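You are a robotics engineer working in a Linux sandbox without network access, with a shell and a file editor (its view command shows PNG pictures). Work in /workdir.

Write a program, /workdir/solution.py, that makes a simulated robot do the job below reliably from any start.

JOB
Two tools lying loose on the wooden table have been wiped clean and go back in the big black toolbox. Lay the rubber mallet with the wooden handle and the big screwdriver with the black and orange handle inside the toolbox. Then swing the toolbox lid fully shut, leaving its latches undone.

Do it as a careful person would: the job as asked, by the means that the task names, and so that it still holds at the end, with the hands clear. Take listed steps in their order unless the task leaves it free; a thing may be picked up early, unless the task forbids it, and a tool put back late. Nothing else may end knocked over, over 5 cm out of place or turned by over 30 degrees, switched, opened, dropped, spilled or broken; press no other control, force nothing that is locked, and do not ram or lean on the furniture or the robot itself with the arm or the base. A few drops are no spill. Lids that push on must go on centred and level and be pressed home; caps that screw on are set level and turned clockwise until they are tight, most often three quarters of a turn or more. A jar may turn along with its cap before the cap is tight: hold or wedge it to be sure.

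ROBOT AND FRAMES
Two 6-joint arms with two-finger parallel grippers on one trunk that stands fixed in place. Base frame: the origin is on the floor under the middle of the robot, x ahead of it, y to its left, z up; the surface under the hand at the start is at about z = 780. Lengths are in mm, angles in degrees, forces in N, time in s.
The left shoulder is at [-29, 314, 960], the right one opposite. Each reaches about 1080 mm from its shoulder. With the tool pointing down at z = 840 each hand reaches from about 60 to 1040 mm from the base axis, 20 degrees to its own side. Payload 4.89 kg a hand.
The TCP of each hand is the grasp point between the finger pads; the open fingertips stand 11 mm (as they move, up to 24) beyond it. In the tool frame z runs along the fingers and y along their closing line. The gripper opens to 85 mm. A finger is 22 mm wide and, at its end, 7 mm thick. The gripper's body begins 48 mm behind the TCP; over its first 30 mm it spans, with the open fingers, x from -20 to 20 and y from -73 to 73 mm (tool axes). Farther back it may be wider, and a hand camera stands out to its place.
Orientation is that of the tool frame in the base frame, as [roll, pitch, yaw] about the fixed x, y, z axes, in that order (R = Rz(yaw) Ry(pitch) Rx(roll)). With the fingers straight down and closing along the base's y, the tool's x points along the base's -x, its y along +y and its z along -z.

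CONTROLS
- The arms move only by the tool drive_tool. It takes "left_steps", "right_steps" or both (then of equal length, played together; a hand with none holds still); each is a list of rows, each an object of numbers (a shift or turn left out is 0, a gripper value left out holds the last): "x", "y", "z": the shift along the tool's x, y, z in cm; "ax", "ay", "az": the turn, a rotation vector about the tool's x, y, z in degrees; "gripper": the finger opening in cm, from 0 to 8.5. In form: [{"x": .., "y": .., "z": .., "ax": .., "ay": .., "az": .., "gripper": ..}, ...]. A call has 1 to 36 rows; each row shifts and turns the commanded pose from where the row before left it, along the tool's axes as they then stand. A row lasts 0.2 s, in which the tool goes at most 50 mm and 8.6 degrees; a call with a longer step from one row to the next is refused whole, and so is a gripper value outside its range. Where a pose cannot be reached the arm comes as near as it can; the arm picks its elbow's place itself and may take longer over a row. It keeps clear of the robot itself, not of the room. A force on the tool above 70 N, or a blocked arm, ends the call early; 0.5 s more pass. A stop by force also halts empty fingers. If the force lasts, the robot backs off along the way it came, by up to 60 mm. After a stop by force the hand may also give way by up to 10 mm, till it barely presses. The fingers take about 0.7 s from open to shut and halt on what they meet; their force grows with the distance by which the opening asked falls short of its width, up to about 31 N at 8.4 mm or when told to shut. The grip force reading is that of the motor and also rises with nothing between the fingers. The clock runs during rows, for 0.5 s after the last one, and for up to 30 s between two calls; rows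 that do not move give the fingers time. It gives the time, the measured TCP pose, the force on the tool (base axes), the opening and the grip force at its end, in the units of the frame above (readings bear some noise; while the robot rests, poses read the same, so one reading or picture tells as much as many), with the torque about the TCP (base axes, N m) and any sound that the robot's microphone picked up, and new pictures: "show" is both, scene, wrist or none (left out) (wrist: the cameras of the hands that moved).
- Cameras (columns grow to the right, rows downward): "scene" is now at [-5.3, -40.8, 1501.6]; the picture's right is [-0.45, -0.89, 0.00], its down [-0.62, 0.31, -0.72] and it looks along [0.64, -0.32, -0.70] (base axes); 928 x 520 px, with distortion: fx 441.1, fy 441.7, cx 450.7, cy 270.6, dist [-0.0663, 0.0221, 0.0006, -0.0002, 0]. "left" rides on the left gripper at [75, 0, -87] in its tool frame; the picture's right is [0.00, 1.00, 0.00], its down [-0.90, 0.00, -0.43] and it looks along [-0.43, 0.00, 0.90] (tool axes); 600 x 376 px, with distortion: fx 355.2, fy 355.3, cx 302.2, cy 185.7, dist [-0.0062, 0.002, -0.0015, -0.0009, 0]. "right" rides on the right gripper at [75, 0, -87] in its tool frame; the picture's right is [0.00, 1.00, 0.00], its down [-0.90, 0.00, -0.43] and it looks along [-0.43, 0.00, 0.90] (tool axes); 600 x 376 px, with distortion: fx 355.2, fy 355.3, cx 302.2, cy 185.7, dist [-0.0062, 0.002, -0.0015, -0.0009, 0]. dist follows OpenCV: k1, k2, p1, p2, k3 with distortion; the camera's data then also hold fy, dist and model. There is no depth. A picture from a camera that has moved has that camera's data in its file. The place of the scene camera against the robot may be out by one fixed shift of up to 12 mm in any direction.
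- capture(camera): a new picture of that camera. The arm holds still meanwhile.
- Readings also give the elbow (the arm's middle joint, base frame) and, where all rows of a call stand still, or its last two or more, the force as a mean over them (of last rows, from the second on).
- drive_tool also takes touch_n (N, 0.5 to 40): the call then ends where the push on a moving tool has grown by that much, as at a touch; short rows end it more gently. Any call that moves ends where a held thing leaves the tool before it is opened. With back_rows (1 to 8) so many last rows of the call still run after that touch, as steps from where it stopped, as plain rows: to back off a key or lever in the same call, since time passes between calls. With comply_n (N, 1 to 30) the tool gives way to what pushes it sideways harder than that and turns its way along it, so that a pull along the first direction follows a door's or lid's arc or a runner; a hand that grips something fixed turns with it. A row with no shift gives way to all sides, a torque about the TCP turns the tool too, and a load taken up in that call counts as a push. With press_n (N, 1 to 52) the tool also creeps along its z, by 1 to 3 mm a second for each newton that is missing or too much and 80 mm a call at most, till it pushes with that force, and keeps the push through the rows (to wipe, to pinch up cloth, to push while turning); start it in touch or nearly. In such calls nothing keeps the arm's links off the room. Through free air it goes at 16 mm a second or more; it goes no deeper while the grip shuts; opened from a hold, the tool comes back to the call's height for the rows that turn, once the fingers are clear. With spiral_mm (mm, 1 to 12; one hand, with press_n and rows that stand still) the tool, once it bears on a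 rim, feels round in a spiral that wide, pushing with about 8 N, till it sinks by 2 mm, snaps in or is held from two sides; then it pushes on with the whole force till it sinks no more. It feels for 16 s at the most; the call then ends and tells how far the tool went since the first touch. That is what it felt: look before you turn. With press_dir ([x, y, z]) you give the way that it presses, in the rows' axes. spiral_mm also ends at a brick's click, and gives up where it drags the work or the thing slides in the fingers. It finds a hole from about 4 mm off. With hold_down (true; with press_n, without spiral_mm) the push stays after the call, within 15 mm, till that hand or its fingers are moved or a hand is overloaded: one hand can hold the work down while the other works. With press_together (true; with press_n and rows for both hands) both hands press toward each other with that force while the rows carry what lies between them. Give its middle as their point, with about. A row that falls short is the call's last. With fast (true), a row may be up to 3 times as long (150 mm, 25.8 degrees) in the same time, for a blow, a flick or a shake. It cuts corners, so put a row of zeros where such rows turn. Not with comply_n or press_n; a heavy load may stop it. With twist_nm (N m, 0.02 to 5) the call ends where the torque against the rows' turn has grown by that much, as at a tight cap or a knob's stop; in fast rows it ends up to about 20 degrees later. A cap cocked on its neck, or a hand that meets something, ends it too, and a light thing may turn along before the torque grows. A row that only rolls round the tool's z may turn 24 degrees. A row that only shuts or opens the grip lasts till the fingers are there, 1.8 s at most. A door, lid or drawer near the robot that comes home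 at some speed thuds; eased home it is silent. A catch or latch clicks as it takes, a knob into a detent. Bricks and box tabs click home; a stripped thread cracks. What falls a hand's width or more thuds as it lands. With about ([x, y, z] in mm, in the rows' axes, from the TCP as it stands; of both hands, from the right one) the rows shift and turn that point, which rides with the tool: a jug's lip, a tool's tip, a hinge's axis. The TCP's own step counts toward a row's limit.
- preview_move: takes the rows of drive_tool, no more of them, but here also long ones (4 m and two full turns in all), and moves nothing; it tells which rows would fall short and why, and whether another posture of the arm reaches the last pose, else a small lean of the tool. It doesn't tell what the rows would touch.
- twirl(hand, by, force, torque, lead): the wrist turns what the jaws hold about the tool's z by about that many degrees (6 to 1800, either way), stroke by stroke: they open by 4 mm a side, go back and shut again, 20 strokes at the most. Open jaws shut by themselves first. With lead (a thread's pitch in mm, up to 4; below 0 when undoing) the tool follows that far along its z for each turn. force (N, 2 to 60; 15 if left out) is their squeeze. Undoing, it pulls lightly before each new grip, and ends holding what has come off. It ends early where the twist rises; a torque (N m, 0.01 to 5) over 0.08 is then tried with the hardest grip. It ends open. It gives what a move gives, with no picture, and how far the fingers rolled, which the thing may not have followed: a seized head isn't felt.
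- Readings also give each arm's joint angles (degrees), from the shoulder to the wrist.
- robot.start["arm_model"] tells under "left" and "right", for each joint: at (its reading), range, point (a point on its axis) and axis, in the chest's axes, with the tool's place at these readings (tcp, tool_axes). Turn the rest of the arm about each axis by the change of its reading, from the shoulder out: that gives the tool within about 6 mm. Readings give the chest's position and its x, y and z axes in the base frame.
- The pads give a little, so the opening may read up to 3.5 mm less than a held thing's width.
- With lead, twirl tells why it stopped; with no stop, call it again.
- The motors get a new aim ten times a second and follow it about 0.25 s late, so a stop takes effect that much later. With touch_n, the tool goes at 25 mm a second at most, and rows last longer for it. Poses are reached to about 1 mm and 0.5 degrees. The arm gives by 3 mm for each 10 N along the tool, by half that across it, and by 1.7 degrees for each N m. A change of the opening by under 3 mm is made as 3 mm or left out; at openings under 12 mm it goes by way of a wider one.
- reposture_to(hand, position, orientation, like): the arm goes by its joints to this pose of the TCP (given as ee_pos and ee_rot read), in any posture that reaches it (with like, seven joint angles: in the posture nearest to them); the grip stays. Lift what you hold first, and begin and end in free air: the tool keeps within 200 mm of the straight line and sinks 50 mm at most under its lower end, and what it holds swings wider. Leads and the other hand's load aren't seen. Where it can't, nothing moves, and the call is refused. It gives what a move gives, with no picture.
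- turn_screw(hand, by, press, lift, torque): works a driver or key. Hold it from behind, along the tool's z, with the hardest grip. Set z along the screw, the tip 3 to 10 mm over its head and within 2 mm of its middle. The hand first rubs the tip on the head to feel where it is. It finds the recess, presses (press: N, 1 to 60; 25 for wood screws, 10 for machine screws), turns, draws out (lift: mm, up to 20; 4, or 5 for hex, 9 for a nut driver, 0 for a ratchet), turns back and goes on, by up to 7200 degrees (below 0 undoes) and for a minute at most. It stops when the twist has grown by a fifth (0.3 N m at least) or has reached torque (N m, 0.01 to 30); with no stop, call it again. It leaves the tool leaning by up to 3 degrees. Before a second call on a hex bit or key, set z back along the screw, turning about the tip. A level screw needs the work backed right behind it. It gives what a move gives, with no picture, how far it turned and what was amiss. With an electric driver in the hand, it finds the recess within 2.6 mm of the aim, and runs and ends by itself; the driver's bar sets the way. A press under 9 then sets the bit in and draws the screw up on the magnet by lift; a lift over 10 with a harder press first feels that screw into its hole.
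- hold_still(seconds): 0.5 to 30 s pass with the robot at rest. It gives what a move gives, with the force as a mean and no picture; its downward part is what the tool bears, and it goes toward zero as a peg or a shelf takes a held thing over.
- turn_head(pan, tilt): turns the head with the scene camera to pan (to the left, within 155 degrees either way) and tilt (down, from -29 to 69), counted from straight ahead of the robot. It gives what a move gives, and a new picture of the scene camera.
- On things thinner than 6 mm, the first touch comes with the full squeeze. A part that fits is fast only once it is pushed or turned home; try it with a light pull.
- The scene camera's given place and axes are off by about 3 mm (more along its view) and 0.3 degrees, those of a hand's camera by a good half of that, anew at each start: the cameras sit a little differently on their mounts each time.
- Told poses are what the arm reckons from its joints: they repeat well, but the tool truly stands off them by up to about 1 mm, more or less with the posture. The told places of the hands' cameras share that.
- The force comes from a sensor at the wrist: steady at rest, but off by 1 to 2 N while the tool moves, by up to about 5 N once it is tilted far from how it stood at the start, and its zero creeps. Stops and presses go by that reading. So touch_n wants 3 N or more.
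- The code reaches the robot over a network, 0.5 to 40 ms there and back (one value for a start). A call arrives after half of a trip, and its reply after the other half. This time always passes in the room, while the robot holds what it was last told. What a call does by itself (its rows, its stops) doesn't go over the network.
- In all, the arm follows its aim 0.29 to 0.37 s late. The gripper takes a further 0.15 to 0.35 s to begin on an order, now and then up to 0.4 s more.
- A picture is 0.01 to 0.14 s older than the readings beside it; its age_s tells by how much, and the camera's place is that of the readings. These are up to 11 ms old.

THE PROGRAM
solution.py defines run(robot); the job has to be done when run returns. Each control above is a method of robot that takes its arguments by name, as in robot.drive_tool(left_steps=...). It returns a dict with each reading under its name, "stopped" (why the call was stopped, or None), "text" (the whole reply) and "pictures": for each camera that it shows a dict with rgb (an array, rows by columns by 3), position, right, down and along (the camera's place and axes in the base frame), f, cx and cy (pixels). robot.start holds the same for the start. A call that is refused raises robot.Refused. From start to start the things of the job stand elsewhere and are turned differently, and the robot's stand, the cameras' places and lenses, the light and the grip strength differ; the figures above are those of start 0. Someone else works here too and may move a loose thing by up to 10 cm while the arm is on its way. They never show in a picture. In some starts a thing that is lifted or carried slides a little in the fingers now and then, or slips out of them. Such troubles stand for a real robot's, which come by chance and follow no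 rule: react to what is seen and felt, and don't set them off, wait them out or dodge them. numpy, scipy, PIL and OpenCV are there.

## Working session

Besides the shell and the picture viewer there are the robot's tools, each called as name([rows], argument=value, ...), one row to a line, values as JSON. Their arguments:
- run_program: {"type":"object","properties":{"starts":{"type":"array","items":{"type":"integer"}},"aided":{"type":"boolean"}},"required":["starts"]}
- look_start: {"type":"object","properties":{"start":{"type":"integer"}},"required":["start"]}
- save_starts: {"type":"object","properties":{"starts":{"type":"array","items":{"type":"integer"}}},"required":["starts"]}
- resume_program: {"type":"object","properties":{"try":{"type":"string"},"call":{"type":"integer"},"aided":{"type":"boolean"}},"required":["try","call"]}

Start 0 reads:
time_s: 0.0
left_ee_pos: [386.7, -29.4, 1349.7]
left_ee_rot: [179.9, 0.0, -180.0]
left_ft_force: [0.0, 0.0, 0.0]
left_ft_torque: [0.0, 0.0, 0.0]
left_gripper_width: 85.1
left_grasp_force: 0.0
left_joint angles: [40.1, 16.1, 0.0, 39.1, 55.2, 90.0, 40.1]
left_elbow: [145.0, 339.1, 1368.0]
right_ee_pos: [265.7, -392.7, 1345.3]
right_ee_rot: [-180.0, -0.1, 180.0]
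right_ft_force: [0.0, 0.0, 0.0]
right_ft_torque: [0.0, 0.0, 0.0]
right_gripper_width: 85.1
right_grasp_force: 0.0
right_joint angles: [-32.7, -32.3, 0.0, 79.2, 46.8, 90.0, -32.7]
right_elbow: [-127.1, -291.0, 1319.0]
chest position: [0.3, 0.1, 960.0]
chest axes: [[1.0, 0.0004, 0.0], [-0.0004, 1.0, 0.0], [0.0, 0.0, 1.0]]
head pan, tilt: [-26.8, 44.3]
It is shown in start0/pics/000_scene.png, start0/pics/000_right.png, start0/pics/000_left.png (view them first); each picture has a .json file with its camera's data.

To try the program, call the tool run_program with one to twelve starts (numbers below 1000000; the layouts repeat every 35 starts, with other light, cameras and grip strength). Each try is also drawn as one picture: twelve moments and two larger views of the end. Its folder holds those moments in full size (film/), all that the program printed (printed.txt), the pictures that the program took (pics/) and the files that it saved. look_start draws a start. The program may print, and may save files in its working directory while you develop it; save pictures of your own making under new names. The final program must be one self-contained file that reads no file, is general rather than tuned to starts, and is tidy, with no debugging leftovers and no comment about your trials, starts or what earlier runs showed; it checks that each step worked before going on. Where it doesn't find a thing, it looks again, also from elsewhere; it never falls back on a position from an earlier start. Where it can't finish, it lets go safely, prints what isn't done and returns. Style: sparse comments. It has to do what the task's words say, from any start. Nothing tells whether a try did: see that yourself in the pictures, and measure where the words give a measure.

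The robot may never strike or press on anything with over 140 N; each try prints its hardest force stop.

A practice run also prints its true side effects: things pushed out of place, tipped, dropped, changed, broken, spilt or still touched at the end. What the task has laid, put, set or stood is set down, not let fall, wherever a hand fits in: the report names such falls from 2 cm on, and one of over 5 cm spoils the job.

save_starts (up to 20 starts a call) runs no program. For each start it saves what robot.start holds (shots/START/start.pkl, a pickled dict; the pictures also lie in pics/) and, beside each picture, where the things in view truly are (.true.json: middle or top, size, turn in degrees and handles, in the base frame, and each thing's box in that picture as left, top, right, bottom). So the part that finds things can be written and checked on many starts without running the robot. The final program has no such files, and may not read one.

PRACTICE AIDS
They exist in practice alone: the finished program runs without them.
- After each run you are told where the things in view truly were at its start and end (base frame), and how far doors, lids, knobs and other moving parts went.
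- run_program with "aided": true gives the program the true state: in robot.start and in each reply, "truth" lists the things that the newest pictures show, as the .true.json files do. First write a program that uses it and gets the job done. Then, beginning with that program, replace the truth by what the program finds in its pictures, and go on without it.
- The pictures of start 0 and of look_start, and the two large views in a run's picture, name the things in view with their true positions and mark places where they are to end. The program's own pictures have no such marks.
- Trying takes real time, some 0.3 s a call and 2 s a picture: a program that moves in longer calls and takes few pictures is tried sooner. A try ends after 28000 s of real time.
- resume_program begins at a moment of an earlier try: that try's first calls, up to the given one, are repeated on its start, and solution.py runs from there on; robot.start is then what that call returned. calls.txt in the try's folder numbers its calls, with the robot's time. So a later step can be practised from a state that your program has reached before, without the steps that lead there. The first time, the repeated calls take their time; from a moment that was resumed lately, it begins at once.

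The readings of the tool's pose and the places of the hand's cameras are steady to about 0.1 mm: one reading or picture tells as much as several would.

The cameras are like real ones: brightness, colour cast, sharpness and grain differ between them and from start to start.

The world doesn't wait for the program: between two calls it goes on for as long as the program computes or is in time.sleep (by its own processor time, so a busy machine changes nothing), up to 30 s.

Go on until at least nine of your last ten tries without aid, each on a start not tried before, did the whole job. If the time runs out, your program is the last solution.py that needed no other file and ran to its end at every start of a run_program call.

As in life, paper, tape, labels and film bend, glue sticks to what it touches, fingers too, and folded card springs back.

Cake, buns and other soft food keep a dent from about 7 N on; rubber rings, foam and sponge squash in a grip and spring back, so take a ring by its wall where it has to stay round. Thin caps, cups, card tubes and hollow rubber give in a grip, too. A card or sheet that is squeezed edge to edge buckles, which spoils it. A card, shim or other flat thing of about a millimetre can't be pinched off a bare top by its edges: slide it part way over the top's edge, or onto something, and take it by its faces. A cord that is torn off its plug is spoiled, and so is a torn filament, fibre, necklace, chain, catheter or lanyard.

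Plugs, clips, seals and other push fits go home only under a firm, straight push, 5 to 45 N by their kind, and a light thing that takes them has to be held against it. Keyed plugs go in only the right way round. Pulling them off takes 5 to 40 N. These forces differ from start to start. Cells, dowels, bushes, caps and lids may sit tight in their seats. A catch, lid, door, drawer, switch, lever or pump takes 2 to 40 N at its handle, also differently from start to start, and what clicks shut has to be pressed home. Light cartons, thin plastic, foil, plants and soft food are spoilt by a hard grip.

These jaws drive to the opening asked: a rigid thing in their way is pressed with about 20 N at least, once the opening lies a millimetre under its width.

```bash
cd /workdir; ls -laR . | head -50; cat start0/pics/*.json; nproc; free -g; python3 -c "import cv2, scipy, numpy; print(cv2.__version__, scipy.__version__, numpy.__version__)"; pip list 2>/dev/null
```

```text
.:
total 16
drwxr-xr-x  4 agent agent 4096 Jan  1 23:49 .
drwxr-xr-x 22 root  root  4096 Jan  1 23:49 ..
drwxr-xr-x  2 agent agent 4096 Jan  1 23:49 pics
drwxr-xr-x  3 agent agent 4096 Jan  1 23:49 start0

./pics:
total 8
drwxr-xr-x 2 agent agent 4096 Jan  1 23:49 .
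drwxr-xr-x 4 agent agent 4096 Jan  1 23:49 ..

./start0:
total 12
drwxr-xr-x 3 agent agent 4096 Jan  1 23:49 .
drwxr-xr-x 4 agent agent 4096 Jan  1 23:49 ..
drwxr-xr-x 2 agent agent 4096 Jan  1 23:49 pics

./start0/pics:
total 1116
drwxr-xr-x 2 agent agent   4096 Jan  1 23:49 .
drwxr-xr-x 3 agent agent   4096 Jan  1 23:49 ..
-rw-r--r-- 1 agent agent    270 Jan  1  1970 000_left.json
-rw-r--r-- 1 agent agent 313530 Jan  1  1970 000_left.png
-rw-r--r-- 1 agent agent    275 Jan  1  1970 000_right.json
-rw-r--r-- 1 agent agent 283229 Jan  1  1970 000_right.png
-rw-r--r-- 1 agent agent    275 Jan  1  1970 000_scene.json
-rw-r--r-- 1 agent agent 517227 Jan  1  1970 000_scene.png
{"position": [312.8, -30.2, 1437.1], "right": [-0.0016, 1.0, 0.0002], "down": [0.9032, 0.0013, 0.4293], "along": [0.4293, 0.0009, -0.9032], "f": 355.2, "cx": 302.2, "cy": 185.7, "fy": 355.3, "dist": [-0.0062, 0.002, -0.0015, -0.0009, 0], "model": "radial", "age_s": 0.1}{"position": [190.8, -394.4, 1432.6], "right": [-0.0017, 1.0, -0.0013], "down": [0.9034, 0.0021, 0.4288], "along": [0.4288, -0.0005, -0.9034], "f": 355.2, "cx": 302.2, "cy": 185.7, "fy": 355.3, "dist": [-0.0062, 0.002, -0.0015, -0.0009, 0], "model": "radial", "age_s": 0.091}{"position": [-5.3, -40.8, 1501.6], "right": [-0.4505, -0.8928, 0.0], "down": [-0.6239, 0.3149, -0.7152], "along": [0.6385, -0.3222, -0.6989], "f": 441.1, "cx": 450.7, "cy": 270.6, "fy": 441.7, "dist": [-0.0663, 0.0221, 0.0006, -0.0002, 0], "model": "radial", "age_s": 0.107}2
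               total        used        free      shared  buff/cache   available
Mem:               3           0           3           0           0           3
Swap:              0           0           0
4.12.0 1.16.1 2.3.5
```

View /workdir/start0/pics/000_scene.png

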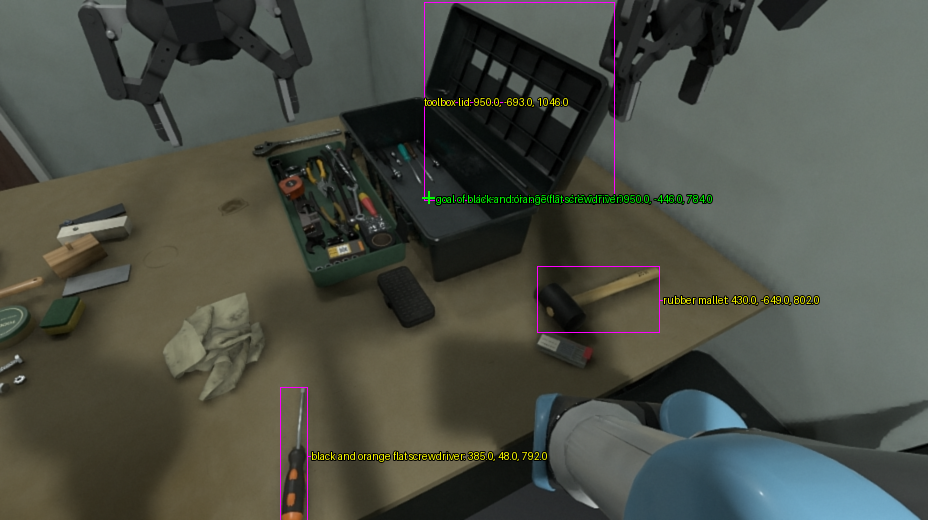

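View /workdir/start0/pics/000_right.png

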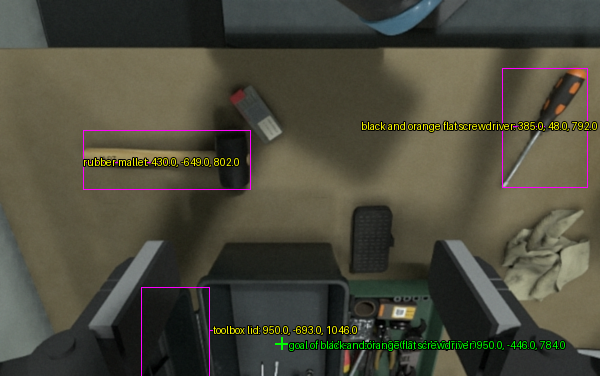

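View /workdir/start0/pics/000_left.png

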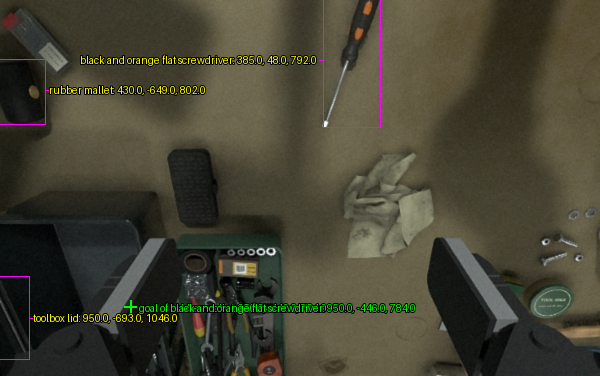

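save_starts(starts=[0,1,2,3,4,5,6,7,8,9,10,11,12,13,14,15,16,17,18,19])

```text
shots/0: start.pkl, pics/000_scene.true.json, pics/000_right.true.json, pics/000_left.true.json
shots/1: start.pkl, pics/000_scene.true.json, pics/000_right.true.json, pics/000_left.true.json
shots/2: start.pkl, pics/000_scene.true.json, pics/000_right.true.json, pics/000_left.true.json
shots/3: start.pkl, pics/000_scene.true.json, pics/000_right.true.json, pics/000_left.true.json
shots/4: start.pkl, pics/000_scene.true.json, pics/000_right.true.json, pics/000_left.true.json
shots/5: start.pkl, pics/000_scene.true.json, pics/000_right.true.json, pics/000_left.true.json
shots/6: start.pkl, pics/000_scene.true.json, pics/000_right.true.json, pics/000_left.true.json
shots/7: start.pkl, pics/000_scene.true.json, pics/000_right.true.json, pics/000_left.true.json
shots/8: start.pkl, pics/000_scene.true.json, pics/000_right.true.json, pics/000_left.true.json
shots/9: start.pkl, pics/000_scene.true.json, pics/000_right.true.json, pics/000_left.true.json
shots/10: start.pkl, pics/000_scene.true.json, pics/000_right.true.json, pics/000_left.true.json
shots/11: start.pkl, pics/000_scene.true.json, pics/000_right.true.json, pics/000_left.true.json
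shots/12: start.pkl, pics/000_scene.true.json, pics/000_right.true.json, pics/000_left.true.json
shots/13: start.pkl, pics/000_scene.true.json, pics/000_right.true.json, pics/000_left.true.json
shots/14: start.pkl, pics/000_scene.true.json, pics/000_right.true.json, pics/000_left.true.json
shots/15: start.pkl, pics/000_scene.true.json, pics/000_right.true.json, pics/000_left.true.json
shots/16: start.pkl, pics/000_scene.true.json, pics/000_right.true.json, pics/000_left.true.json
shots/17: start.pkl, pics/000_scene.true.json, pics/000_right.true.json, pics/000_left.true.json
shots/18: start.pkl, pics/000_scene.true.json, pics/000_right.true.json, pics/000_left.true.json
shots/19: start.pkl, pics/000_scene.true.json, pics/000_right.true.json, pics/000_left.true.json
```

```bash
cd /workdir; ls -R shots | head -40; for f in shots/0/pics/*.true.json; do echo $f; cat $f; echo; done
```

```text
shots:
0
1
10
11
12
13
14
15
16
17
18
19
2
3
4
5
6
7
8
9

shots/0:
pics
start.pkl

shots/0/pics:
000_left.json
000_left.png
000_left.true.json
000_right.json
000_right.png
000_right.true.json
000_scene.json
000_scene.png
000_scene.true.json

shots/1:
pics
start.pkl
shots/0/pics/000_left.true.json
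{"time_s": 0.0, "things": [{"name": "rubber mallet", "centre": [430.0, -649.0, 802.0], "size": [315.0, 100.0, 60.0], "yaw": 90.0, "tilt": 4, "foot_top_z": [761.0, 842.0], "box": [-7, 59, 45, 124]}, {"name": "toolbox", "top": [950.0, -446.0, 784.0], "size": [224.0, 610.0], "yaw": 90.0}, {"name": "black and orange flat screwdriver", "centre": [385.0, 48.0, 792.0], "size": [240.0, 35.0, 30.0], "yaw": -17.0, "tilt": 3, "foot_top_z": [771.0, 813.0], "box": [323, -9, 380, 127]}, {"name": "toolbox lid", "centre": [950.0, -693.0, 1046.0], "handles": [[950.0, -700.0, 1190.0]], "moves": "turns", "axis": [1.0, 0.0, 0.0], "pivot": [950.0, -591.0, 931.0], "now": 112.0, "shut_open": [0.0, 112.0], "box": [-7, 276, 29, 359]}]}
shots/0/pics/000_right.true.json
{"time_s": 0.0, "things": [{"name": "rubber mallet", "centre": [430.0, -649.0, 802.0], "size": [315.0, 100.0, 60.0], "yaw": 90.0, "tilt": 4, "foot_top_z": [761.0, 842.0], "box": [83, 130, 250, 189]}, {"name": "toolbox", "top": [950.0, -446.0, 784.0], "size": [224.0, 610.0], "yaw": 90.0}, {"name": "black and orange flat screwdriver", "centre": [385.0, 48.0, 792.0], "size": [240.0, 35.0, 30.0], "yaw": -17.0, "tilt": 3, "foot_top_z": [771.0, 813.0], "box": [502, 68, 587, 187]}, {"name": "toolbox lid", "centre": [950.0, -693.0, 1046.0], "handles": [[950.0, -700.0, 1190.0]], "moves": "turns", "axis": [1.0, 0.0, 0.0], "pivot": [950.0, -591.0, 931.0], "now": 112.0, "shut_open": [0.0, 112.0], "box": [141, 287, 209, 379]}]}
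shots/0/pics/000_scene.true.json
{"time_s": 0.0, "things": [{"name": "rubber mallet", "centre": [430.0, -649.0, 802.0], "size": [315.0, 100.0, 60.0], "yaw": 90.0, "tilt": 4, "foot_top_z": [761.0, 842.0], "box": [537, 266, 659, 332]}, {"name": "toolbox", "top": [950.0, -446.0, 784.0], "size": [224.0, 610.0], "yaw": 90.0}, {"name": "black and orange flat screwdriver", "centre": [385.0, 48.0, 792.0], "size": [240.0, 35.0, 30.0], "yaw": -17.0, "tilt": 3, "foot_top_z": [771.0, 813.0], "box": [280, 387, 307, 526]}, {"name": "toolbox lid", "centre": [950.0, -693.0, 1046.0], "handles": [[950.0, -700.0, 1190.0]], "moves": "turns", "axis": [1.0, 0.0, 0.0], "pivot": [950.0, -591.0, 931.0], "now": 112.0, "shut_open": [0.0, 112.0], "box": [424, 2, 614, 200]}]}
```

```bash
cd /workdir; cat > summ.py <<'E'
import json,glob,pickle,sys,numpy as np
for s in sorted(int(x.split('/')[1]) for x in glob.glob('shots/*')):
    th={}
    for f in glob.glob(f'shots/{s}/pics/*.true.json'):
        for t in json.load(open(f))['things']: th[t['name']]=t
    st=pickle.load(open(f'shots/{s}/start.pkl','rb'))
    print(s,'L',st['left_ee_pos'],'R',st['right_ee_pos'], st.get('head pan, tilt'))
    for k,t in sorted(th.items()):
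        print('   ',k[:14],{a:b for a,b in t.items() if a not in('name','box','moves','foot_top_z')})
E
python3 summ.py; python3 -c "
import pickle
st=pickle.load(open('/workdir/shots/0/start.pkl','rb'))
for k,v in st.items():
    if k=='pictures':
        for c,p in v.items(): print(c,{a:(b if a!='rgb' else b.shape) for a,b in p.items()})
    else: print(repr(k),repr(v))
"
```

```text
0 L [386.7, -29.4, 1349.7] R [265.7, -392.7, 1345.3] [-26.8, 44.3]
    black and oran {'centre': [385.0, 48.0, 792.0], 'size': [240.0, 35.0, 30.0], 'yaw': -17.0, 'tilt': 3}
    rubber mallet {'centre': [430.0, -649.0, 802.0], 'size': [315.0, 100.0, 60.0], 'yaw': 90.0, 'tilt': 4}
    toolbox {'top': [950.0, -446.0, 784.0], 'size': [224.0, 610.0], 'yaw': 90.0}
    toolbox lid {'centre': [950.0, -693.0, 1046.0], 'handles': [[950.0, -700.0, 1190.0]], 'axis': [1.0, 0.0, 0.0], 'pivot': [950.0, -591.0, 931.0], 'now': 112.0, 'shut_open': [0.0, 112.0]}
1 L [387.6, -11.7, 1338.4] R [322.7, -347.8, 1345.7] [-24.9, 45.6]
    black and oran {'centre': [307.0, -150.0, 792.0], 'size': [240.0, 35.0, 30.0], 'yaw': 13.0, 'tilt': 3}
    rubber mallet {'centre': [380.0, -649.0, 802.0], 'size': [315.0, 100.0, 60.0], 'yaw': 90.0, 'tilt': 4}
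    toolbox {'top': [900.0, -446.0, 784.0], 'size': [224.0, 610.0], 'yaw': 90.0}
    toolbox lid {'centre': [900.0, -693.0, 1046.0], 'handles': [[900.0, -700.0, 1190.0]], 'axis': [1.0, 0.0, 0.0], 'pivot': [900.0, -591.0, 931.0], 'now': 112.0, 'shut_open': [0.0, 112.0]}
2 L [388.1, -17.1, 1299.8] R [286.7, -377.6, 1388.5] [-36.0, 41.1]
    black and oran {'centre': [424.0, -69.0, 792.0], 'size': [240.0, 35.0, 30.0], 'yaw': -80.0, 'tilt': 3}
    rubber mallet {'centre': [477.0, -766.0, 802.0], 'size': [315.0, 100.0, 60.0], 'yaw': 136.0, 'tilt': 4}
    toolbox {'top': [900.0, -446.0, 784.0], 'size': [224.0, 610.0], 'yaw': 90.0}
    toolbox lid {'centre': [900.0, -693.0, 1046.0], 'handles': [[900.0, -700.0, 1190.0]], 'axis': [1.0, 0.0, 0.0], 'pivot': [900.0, -591.0, 931.0], 'now': 112.0, 'shut_open': [0.0, 112.0]}
3 L [387.2, 22.0, 1300.5] R [368.2, -487.2, 1299.8] [-26.0, 45.7]
    black and oran {'centre': [323.0, -5.0, 792.0], 'size': [240.0, 35.0, 30.0], 'yaw': 129.0, 'tilt': 3}
    rubber mallet {'centre': [508.0, -455.0, 802.0], 'size': [315.0, 100.0, 60.0], 'yaw': 89.0, 'tilt': 4}
    toolbox {'top': [950.0, -396.0, 784.0], 'size': [224.0, 610.0], 'yaw': 90.0}
    toolbox lid {'centre': [950.0, -643.0, 1046.0], 'handles': [[950.0, -650.0, 1190.0]], 'axis': [1.0, 0.0, 0.0], 'pivot': [950.0, -541.0, 931.0], 'now': 112.0, 'shut_open': [0.0, 112.0]}
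4 L [384.5, -49.8, 1299.4] R [304.3, -470.6, 1333.6] [-30.4, 44.8]
    black and oran {'centre': [305.0, -148.0, 792.0], 'size': [240.0, 35.0, 30.0], 'yaw': 151.0, 'tilt': 3}
    rubber mallet {'centre': [407.0, -699.0, 802.0], 'size': [315.0, 100.0, 60.0], 'yaw': 81.0, 'tilt': 4}
    toolbox {'top': [900.0, -446.0, 784.0], 'size': [224.0, 610.0], 'yaw': 90.0}
    toolbox lid {'centre': [900.0, -693.0, 1046.0], 'handles': [[900.0, -700.0, 1190.0]], 'axis': [1.0, 0.0, 0.0], 'pivot': [900.0, -591.0, 931.0], 'now': 112.0, 'shut_open': [0.0, 112.0]}
5 L [387.0, -24.2, 1343.1] R [353.1, -434.9, 1320.8] [-15.6, 39.0]
    black and oran {'centre': [426.0, 21.0, 792.0], 'size': [240.0, 35.0, 30.0], 'yaw': 64.0, 'tilt': 3}
    rubber mallet {'centre': [451.0, -574.0, 802.0], 'size': [315.0, 100.0, 60.0], 'yaw': 94.0, 'tilt': 4}
    toolbox {'top': [900.0, -446.0, 784.0], 'size': [224.0, 610.0], 'yaw': 90.0}
    toolbox lid {'centre': [900.0, -693.0, 1046.0], 'handles': [[900.0, -700.0, 1190.0]], 'axis': [1.0, 0.0, 0.0], 'pivot': [900.0, -591.0, 931.0], 'now': 112.0, 'shut_open': [0.0, 112.0]}
6 L [381.2, -72.1, 1299.7] R [316.3, -353.5, 1347.5] [-46.6, 43.7]
    black and oran {'centre': [393.0, -81.0, 792.0], 'size': [240.0, 35.0, 30.0], 'yaw': -49.0, 'tilt': 3}
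    rubber mallet {'centre': [485.0, -544.0, 802.0], 'size': [315.0, 100.0, 60.0], 'yaw': 95.0, 'tilt': 4}
    toolbox {'top': [900.0, -446.0, 784.0], 'size': [224.0, 610.0], 'yaw': 90.0}
    toolbox lid {'centre': [900.0, -693.0, 1046.0], 'handles': [[900.0, -700.0, 1190.0]], 'axis': [1.0, 0.0, 0.0], 'pivot': [900.0, -591.0, 931.0], 'now': 112.0, 'shut_open': [0.0, 112.0]}
7 L [385.8, -41.3, 1329.8] R [325.9, -344.0, 1331.5] [-45.8, 46.8]
    black and oran {'centre': [302.0, -125.0, 792.0], 'size': [240.0, 35.0, 30.0], 'yaw': 60.0, 'tilt': 3}
    rubber mallet {'centre': [380.0, -649.0, 802.0], 'size': [315.0, 100.0, 60.0], 'yaw': 90.0, 'tilt': 4}
    toolbox {'top': [900.0, -446.0, 784.0], 'size': [224.0, 610.0], 'yaw': 90.0}
    toolbox lid {'centre': [900.0, -693.0, 1046.0], 'handles': [[900.0, -700.0, 1190.0]], 'axis': [1.0, 0.0, 0.0], 'pivot': [900.0, -591.0, 931.0], 'now': 112.0, 'shut_open': [0.0, 112.0]}
8 L [386.4, -38.7, 1325.0] R [360.2, -429.0, 1324.8] [-38.2, 47.1]
    black and oran {'centre': [269.0, -125.0, 792.0], 'size': [240.0, 35.0, 30.0], 'yaw': -130.0, 'tilt': 3}
    rubber mallet {'centre': [380.0, -649.0, 802.0], 'size': [315.0, 100.0, 60.0], 'yaw': 90.0, 'tilt': 4}
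    toolbox {'top': [900.0, -446.0, 784.0], 'size': [224.0, 610.0], 'yaw': 90.0}
    toolbox lid {'centre': [900.0, -693.0, 1046.0], 'handles': [[900.0, -700.0, 1190.0]], 'axis': [1.0, 0.0, 0.0], 'pivot': [900.0, -591.0, 931.0], 'now': 112.0, 'shut_open': [0.0, 112.0]}
9 L [382.5, -60.9, 1343.4] R [163.3, -676.4, 1300.3] [-54.3, 49.1]
    black and oran {'centre': [250.0, -232.0, 792.0], 'size': [240.0, 35.0, 30.0], 'yaw': -69.0, 'tilt': 3}
    rubber mallet {'centre': [380.0, -649.0, 802.0], 'size': [315.0, 100.0, 60.0], 'yaw': 90.0, 'tilt': 4}
    toolbox {'top': [900.0, -446.0, 784.0], 'size': [224.0, 610.0], 'yaw': 90.0}
    toolbox lid {'centre': [900.0, -693.0, 1046.0], 'handles': [[900.0, -700.0, 1190.0]], 'axis': [1.0, 0.0, 0.0], 'pivot': [900.0, -591.0, 931.0], 'now': 112.0, 'shut_open': [0.0, 112.0]}
10 L [381.8, -67.8, 1299.9] R [348.4, -439.4, 1321.2] [-30.9, 45.4]
    black and oran {'centre': [358.0, 16.0, 792.0], 'size': [240.0, 35.0, 30.0], 'yaw': -139.0, 'tilt': 3}
    rubber mallet {'centre': [457.0, -699.0, 802.0], 'size': [315.0, 100.0, 60.0], 'yaw': 79.0, 'tilt': 4}
    toolbox {'top': [900.0, -446.0, 784.0], 'size': [224.0, 610.0], 'yaw': 90.0}
    toolbox lid {'centre': [900.0, -693.0, 1046.0], 'handles': [[900.0, -700.0, 1190.0]], 'axis': [1.0, 0.0, 0.0], 'pivot': [900.0, -591.0, 931.0], 'now': 112.0, 'shut_open': [0.0, 112.0]}
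11 L [383.6, -56.2, 1299.8] R [272.3, -388.5, 1367.2] [-36.4, 40.7]
    black and oran {'centre': [457.0, -31.0, 792.0], 'size': [240.0, 35.0, 30.0], 'yaw': 64.0, 'tilt': 3}
    rubber mallet {'centre': [572.0, -806.0, 802.0], 'size': [315.0, 100.0, 60.0], 'yaw': 130.0, 'tilt': 4}
    toolbox {'top': [950.0, -496.0, 784.0], 'size': [224.0, 610.0], 'yaw': 90.0}
    toolbox lid {'centre': [950.0, -743.0, 1046.0], 'handles': [[950.0, -750.0, 1190.0]], 'axis': [1.0, 0.0, 0.0], 'pivot': [950.0, -641.0, 931.0], 'now': 112.0, 'shut_open': [0.0, 112.0]}
12 L [388.4, -4.6, 1300.3] R [385.7, -406.2, 1299.8] [-37.8, 43.2]
    black and oran {'centre': [245.0, -331.0, 792.0], 'size': [240.0, 35.0, 30.0], 'yaw': 77.0, 'tilt': 3}
    rubber mallet {'centre': [452.0, -707.0, 802.0], 'size': [315.0, 100.0, 60.0], 'yaw': 80.0, 'tilt': 4}
    toolbox {'top': [900.0, -496.0, 784.0], 'size': [224.0, 610.0], 'yaw': 90.0}
    toolbox lid {'centre': [900.0, -743.0, 1046.0], 'handles': [[900.0, -750.0, 1190.0]], 'axis': [1.0, 0.0, 0.0], 'pivot': [900.0, -641.0, 931.0], 'now': 112.0, 'shut_open': [0.0, 112.0]}
13 L [387.2, -9.7, 1325.7] R [381.8, -411.2, 1300.5] [-11.0, 41.8]
    black and oran {'centre': [336.0, 87.0, 792.0], 'size': [240.0, 35.0, 30.0], 'yaw': 99.0, 'tilt': 3}
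    rubber mallet {'centre': [501.0, -482.0, 802.0], 'size': [315.0, 100.0, 60.0], 'yaw': -80.0, 'tilt': 4}
    toolbox {'top': [950.0, -396.0, 784.0], 'size': [224.0, 610.0], 'yaw': 90.0}
    toolbox lid {'centre': [950.0, -643.0, 1046.0], 'handles': [[950.0, -650.0, 1190.0]], 'axis': [1.0, 0.0, 0.0], 'pivot': [950.0, -541.0, 931.0], 'now': 112.0, 'shut_open': [0.0, 112.0]}
14 L [384.6, -50.3, 1299.9] R [345.6, -440.7, 1299.2] [-32.4, 44.1]
    black and oran {'centre': [379.0, 82.0, 792.0], 'size': [240.0, 35.0, 30.0], 'yaw': -116.0, 'tilt': 3}
    rubber mallet {'centre': [380.0, -649.0, 802.0], 'size': [315.0, 100.0, 60.0], 'yaw': 90.0, 'tilt': 4}
    toolbox {'top': [900.0, -446.0, 784.0], 'size': [224.0, 610.0], 'yaw': 90.0}
    toolbox lid {'centre': [900.0, -693.0, 1046.0], 'handles': [[900.0, -700.0, 1190.0]], 'axis': [1.0, 0.0, 0.0], 'pivot': [900.0, -591.0, 931.0], 'now': 112.0, 'shut_open': [0.0, 112.0]}
15 L [382.6, -65.3, 1300.7] R [376.5, -415.6, 1300.5] [-45.9, 43.0]
    black and oran {'centre': [446.0, -37.0, 792.0], 'size': [240.0, 35.0, 30.0], 'yaw': 1.0, 'tilt': 3}
    rubber mallet {'centre': [464.0, -585.0, 802.0], 'size': [315.0, 100.0, 60.0], 'yaw': 102.0, 'tilt': 4}
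    toolbox {'top': [900.0, -396.0, 784.0], 'size': [224.0, 610.0], 'yaw': 90.0}
    toolbox lid {'centre': [900.0, -643.0, 1046.0], 'handles': [[900.0, -650.0, 1190.0]], 'axis': [1.0, 0.0, 0.0], 'pivot': [900.0, -541.0, 931.0], 'now': 112.0, 'shut_open': [0.0, 112.0]}
16 L [387.6, -15.7, 1300.1] R [330.4, -452.8, 1332.4] [-26.7, 43.7]
    black and oran {'centre': [415.0, 134.0, 792.0], 'size': [240.0, 35.0, 30.0], 'yaw': 85.0, 'tilt': 3}
    rubber mallet {'centre': [380.0, -599.0, 802.0], 'size': [315.0, 100.0, 60.0], 'yaw': 90.0, 'tilt': 4}
    toolbox {'top': [900.0, -396.0, 784.0], 'size': [224.0, 610.0], 'yaw': 90.0}
    toolbox lid {'centre': [900.0, -643.0, 1046.0], 'handles': [[900.0, -650.0, 1190.0]], 'axis': [1.0, 0.0, 0.0], 'pivot': [900.0, -541.0, 931.0], 'now': 112.0, 'shut_open': [0.0, 112.0]}
17 L [387.9, -10.4, 1300.9] R [324.6, -346.0, 1370.8] [-34.8, 46.2]
    black and oran {'centre': [380.0, 38.0, 792.0], 'size': [240.0, 35.0, 30.0], 'yaw': -177.0, 'tilt': 3}
    rubber mallet {'centre': [448.0, -715.0, 802.0], 'size': [315.0, 100.0, 60.0], 'yaw': 82.0, 'tilt': 4}
    toolbox {'top': [950.0, -446.0, 784.0], 'size': [224.0, 610.0], 'yaw': 90.0}
    toolbox lid {'centre': [950.0, -693.0, 1046.0], 'handles': [[950.0, -700.0, 1190.0]], 'axis': [1.0, 0.0, 0.0], 'pivot': [950.0, -591.0, 931.0], 'now': 112.0, 'shut_open': [0.0, 112.0]}
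18 L [387.7, 2.7, 1300.2] R [322.1, -348.7, 1336.6] [-36.5, 43.8]
    black and oran {'centre': [378.0, -187.0, 792.0], 'size': [240.0, 35.0, 30.0], 'yaw': 103.0, 'tilt': 3}
    rubber mallet {'centre': [511.0, -595.0, 802.0], 'size': [315.0, 100.0, 60.0], 'yaw': 87.0, 'tilt': 4}
    toolbox {'top': [950.0, -396.0, 784.0], 'size': [224.0, 610.0], 'yaw': 90.0}
    toolbox lid {'centre': [950.0, -643.0, 1046.0], 'handles': [[950.0, -650.0, 1190.0]], 'axis': [1.0, 0.0, 0.0], 'pivot': [950.0, -541.0, 931.0], 'now': 112.0, 'shut_open': [0.0, 112.0]}
19 L [385.0, -47.7, 1300.7] R [261.8, -395.3, 1365.8] [-32.6, 45.5]
    black and oran {'centre': [278.0, -155.0, 792.0], 'size': [240.0, 35.0, 30.0], 'yaw': -43.0, 'tilt': 3}
    rubber mallet {'centre': [380.0, -599.0, 802.0], 'size': [315.0, 100.0, 60.0], 'yaw': 90.0, 'tilt': 4}
    toolbox {'top': [900.0, -396.0, 784.0], 'size': [224.0, 610.0], 'yaw': 90.0}
    toolbox lid {'centre': [900.0, -643.0, 1046.0], 'handles': [[900.0, -650.0, 1190.0]], 'axis': [1.0, 0.0, 0.0], 'pivot': [900.0, -541.0, 931.0], 'now': 112.0, 'shut_open': [0.0, 112.0]}
'stopped' None
'text' 'time_s: 0.0\nleft_ee_pos: [386.7, -29.4, 1349.7]\nleft_ee_rot: [179.9, 0.0, -180.0]\nleft_ft_force: [0.0, 0.0, 0.0]\nleft_ft_torque: [0.0, 0.0, 0.0]\nleft_gripper_width: 85.1\nleft_grasp_force: 0.0\nleft_joint angles: [40.1, 16.1, 0.0, 39.1, 55.2, 90.0, 40.1]\nleft_elbow: [145.0, 339.1, 1368.0]\nright_ee_pos: [265.7, -392.7, 1345.3]\nright_ee_rot: [-180.0, -0.1, 180.0]\nright_ft_force: [0.0, 0.0, 0.0]\nright_ft_torque: [0.0, 0.0, 0.0]\nright_gripper_width: 85.1\nright_grasp_force: 0.0\nright_joint angles: [-32.7, -32.3, 0.0, 79.2, 46.8, 90.0, -32.7]\nright_elbow: [-127.1, -291.0, 1319.0]\nchest position: [0.3, 0.1, 960.0]\nchest axes: [[1.0, 0.0004, 0.0], [-0.0004,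 1.0, 0.0], [0.0, 0.0, 1.0]]\nhead pan, tilt: [-26.8, 44.3]'
'time_s' 0.0
'left_ee_pos' [386.7, -29.4, 1349.7]
'left_ee_rot' [179.9, 0.0, -180.0]
'left_ft_force' [0.0, 0.0, 0.0]
'left_ft_torque' [0.0, 0.0, 0.0]
'left_gripper_width' 85.1
'left_grasp_force' 0.0
'left_joint angles' [40.1, 16.1, 0.0, 39.1, 55.2, 90.0, 40.1]
'left_elbow' [145.0, 339.1, 1368.0]
'right_ee_pos' [265.7, -392.7, 1345.3]
'right_ee_rot' [-180.0, -0.1, 180.0]
'right_ft_force' [0.0, 0.0, 0.0]
'right_ft_torque' [0.0, 0.0, 0.0]
'right_gripper_width' 85.1
'right_grasp_force' 0.0
'right_joint angles' [-32.7, -32.3, 0.0, 79.2, 46.8, 90.0, -32.7]
'right_elbow' [-127.1, -291.0, 1319.0]
'chest position' [0.3, 0.1, 960.0]
'chest axes' [[1.0, 0.0004, 0.0], [-0.0004, 1.0, 0.0], [0.0, 0.0, 1.0]]
'head pan, tilt' [-26.8, 44.3]
scene {'position': array([  -5.3,  -40.8, 1501.6]), 'right': array([-0.4505, -0.8928,  0.    ]), 'down': array([-0.6239,  0.3149, -0.7152]), 'along': array([ 0.6385, -0.3222, -0.6989]), 'f': 441.1, 'cx': 450.7, 'cy': 270.6, 'fy': 441.7, 'dist': array([-0.0663,  0.0221,  0.0006, -0.0002,  0.    ]), 'model': 'radial', 'age_s': 0.107, 'rgb': (520, 928, 3)}
right {'position': array([ 190.8, -394.4, 1432.6]), 'right': array([-0.0017,  1.    , -0.0013]), 'down': array([0.9034, 0.0021, 0.4288]), 'along': array([ 4.288e-01, -5.000e-04, -9.034e-01]), 'f': 355.2, 'cx': 302.2, 'cy': 185.7, 'fy': 355.3, 'dist': array([-0.0062,  0.002 , -0.0015, -0.0009,  0.    ]), 'model': 'radial', 'age_s': 0.091, 'rgb': (376, 600, 3)}
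left {'position': array([ 312.8,  -30.2, 1437.1]), 'right': array([-1.6e-03,  1.0e+00,  2.0e-04]), 'down': array([0.9032, 0.0013, 0.4293]), 'along': array([ 4.293e-01,  9.000e-04, -9.032e-01]), 'f': 355.2, 'cx': 302.2, 'cy': 185.7, 'fy': 355.3, 'dist': array([-0.0062,  0.002 , -0.0015, -0.0009,  0.    ]), 'model': 'radial', 'age_s': 0.1, 'rgb': (376, 600, 3)}
'arm_model' {'left': {'at': [40.07, 16.08, 0.0, 39.14, 55.16, 90.03, 40.06], 'range': [[-170.0, 170.0], [-95.0, 112.0], [0.0, 0.0], [2.0, 164.0], [-66.0, 273.0], [-170.0, 170.0], [-175.0, 175.0]], 'point': [[60.0, 420.0, 0.0], [-28.8, 314.4, 0.0], [-28.8, 314.4, 0.0], [145.6, 338.9, 408.4], [392.0, 131.6, 632.0], [310.2, 34.4, 632.0], [386.7, -29.8, 531.9]], 'axis': [[0.0, 0.0, -1.0], [0.6437, 0.7653, 0.0], [0.0, 0.0, 0.0], [0.6437, 0.7653, 0.0], [-0.6437, -0.7653, 0.0], [0.7653, -0.6437, -0.001], [0.0004, -0.0011, 1.0]], 'slides': [False, False, False, False, False, False, False], 'tcp': [386.6, -29.7, 389.8], 'tool_axes': [[-1.0, 0.0002, 0.0004], [0.0002, 1.0, 0.0011], [-0.0004, 0.0011, -1.0]]}, 'right': {'at': [-32.74, -32.35, 0.0, 79.15, 46.76, 90.05, -32.74], 'range': [[-170.0, 170.0], [-95.0, 112.0], [0.0, 0.0], [2.0, 164.0], [-66.0, 273.0], [-170.0, 170.0], [-175.0, 175.0]], 'point': [[60.0, -420.0, 0.0], [134.6, -303.9, 0.0], [134.6, -303.9, 0.0], [-127.5, -291.1, 359.0], [112.9, -445.7, 627.4], [181.6, -338.9, 627.4], [265.6, -393.0, 527.3]], 'axis': [[0.0, 0.0, 1.0], [0.5409, 0.8411, 0.0], [0.0, 0.0, 0.0], [0.5409, 0.8411, 0.0], [-0.5409, -0.8411, 0.0], [-0.8411, 0.5409, 0.0007], [-0.001, -0.0003, -1.0]], 'slides': [False, False, False, False, False, False, False], 'tcp': [265.4, -393.0, 385.3], 'tool_axes': [[-1.0, 0.0001, 0.001], [0.0001, 1.0, -0.0003], [-0.001, -0.0003, -1.0]]}}
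```

```bash
cd /workdir; cat > mont.py <<'E'
import sys,cv2,numpy as np
def mont(files,out,cols,scale=1.0,labels=None):
    ims=[cv2.imread(f) if isinstance(f,str) else f for f in files]
    ims=[cv2.resize(i,None,fx=scale,fy=scale,interpolation=cv2.INTER_AREA if scale<1 else cv2.INTER_CUBIC) for i in ims]
    h=max(i.shape[0] for i in ims); w=max(i.shape[1] for i in ims)
    rows=(len(ims)+cols-1)//cols
    M=np.zeros((rows*h,cols*w,3),np.uint8)
    for k,i in enumerate(ims):
        r,c=divmod(k,cols); M[r*h:r*h+i.shape[0],c*w:c*w+i.shape[1]]=i
        if labels: cv2.putText(M,str(labels[k]),(c*w+4,r*h+18),0,0.6,(0,255,255),2)
    cv2.imwrite(out,M)
if __name__=='__main__':
    mont(sys.argv[4:],sys.argv[1],int(sys.argv[2]),float(sys.argv[3]),[f.split('/')[-1][:-4] for f in sys.argv[4:]])
E
mkdir -p v; python3 -c "
from mont import *
mont([f'shots/{s}/pics/000_scene.png' for s in range(1,10)],'v/a.png',3,0.7,list(range(1,10)))
mont([f'shots/{s}/pics/000_scene.png' for s in range(10,19)],'v/b.png',3,0.7,list(range(10,19)))
"
```

```text
(no output)
```

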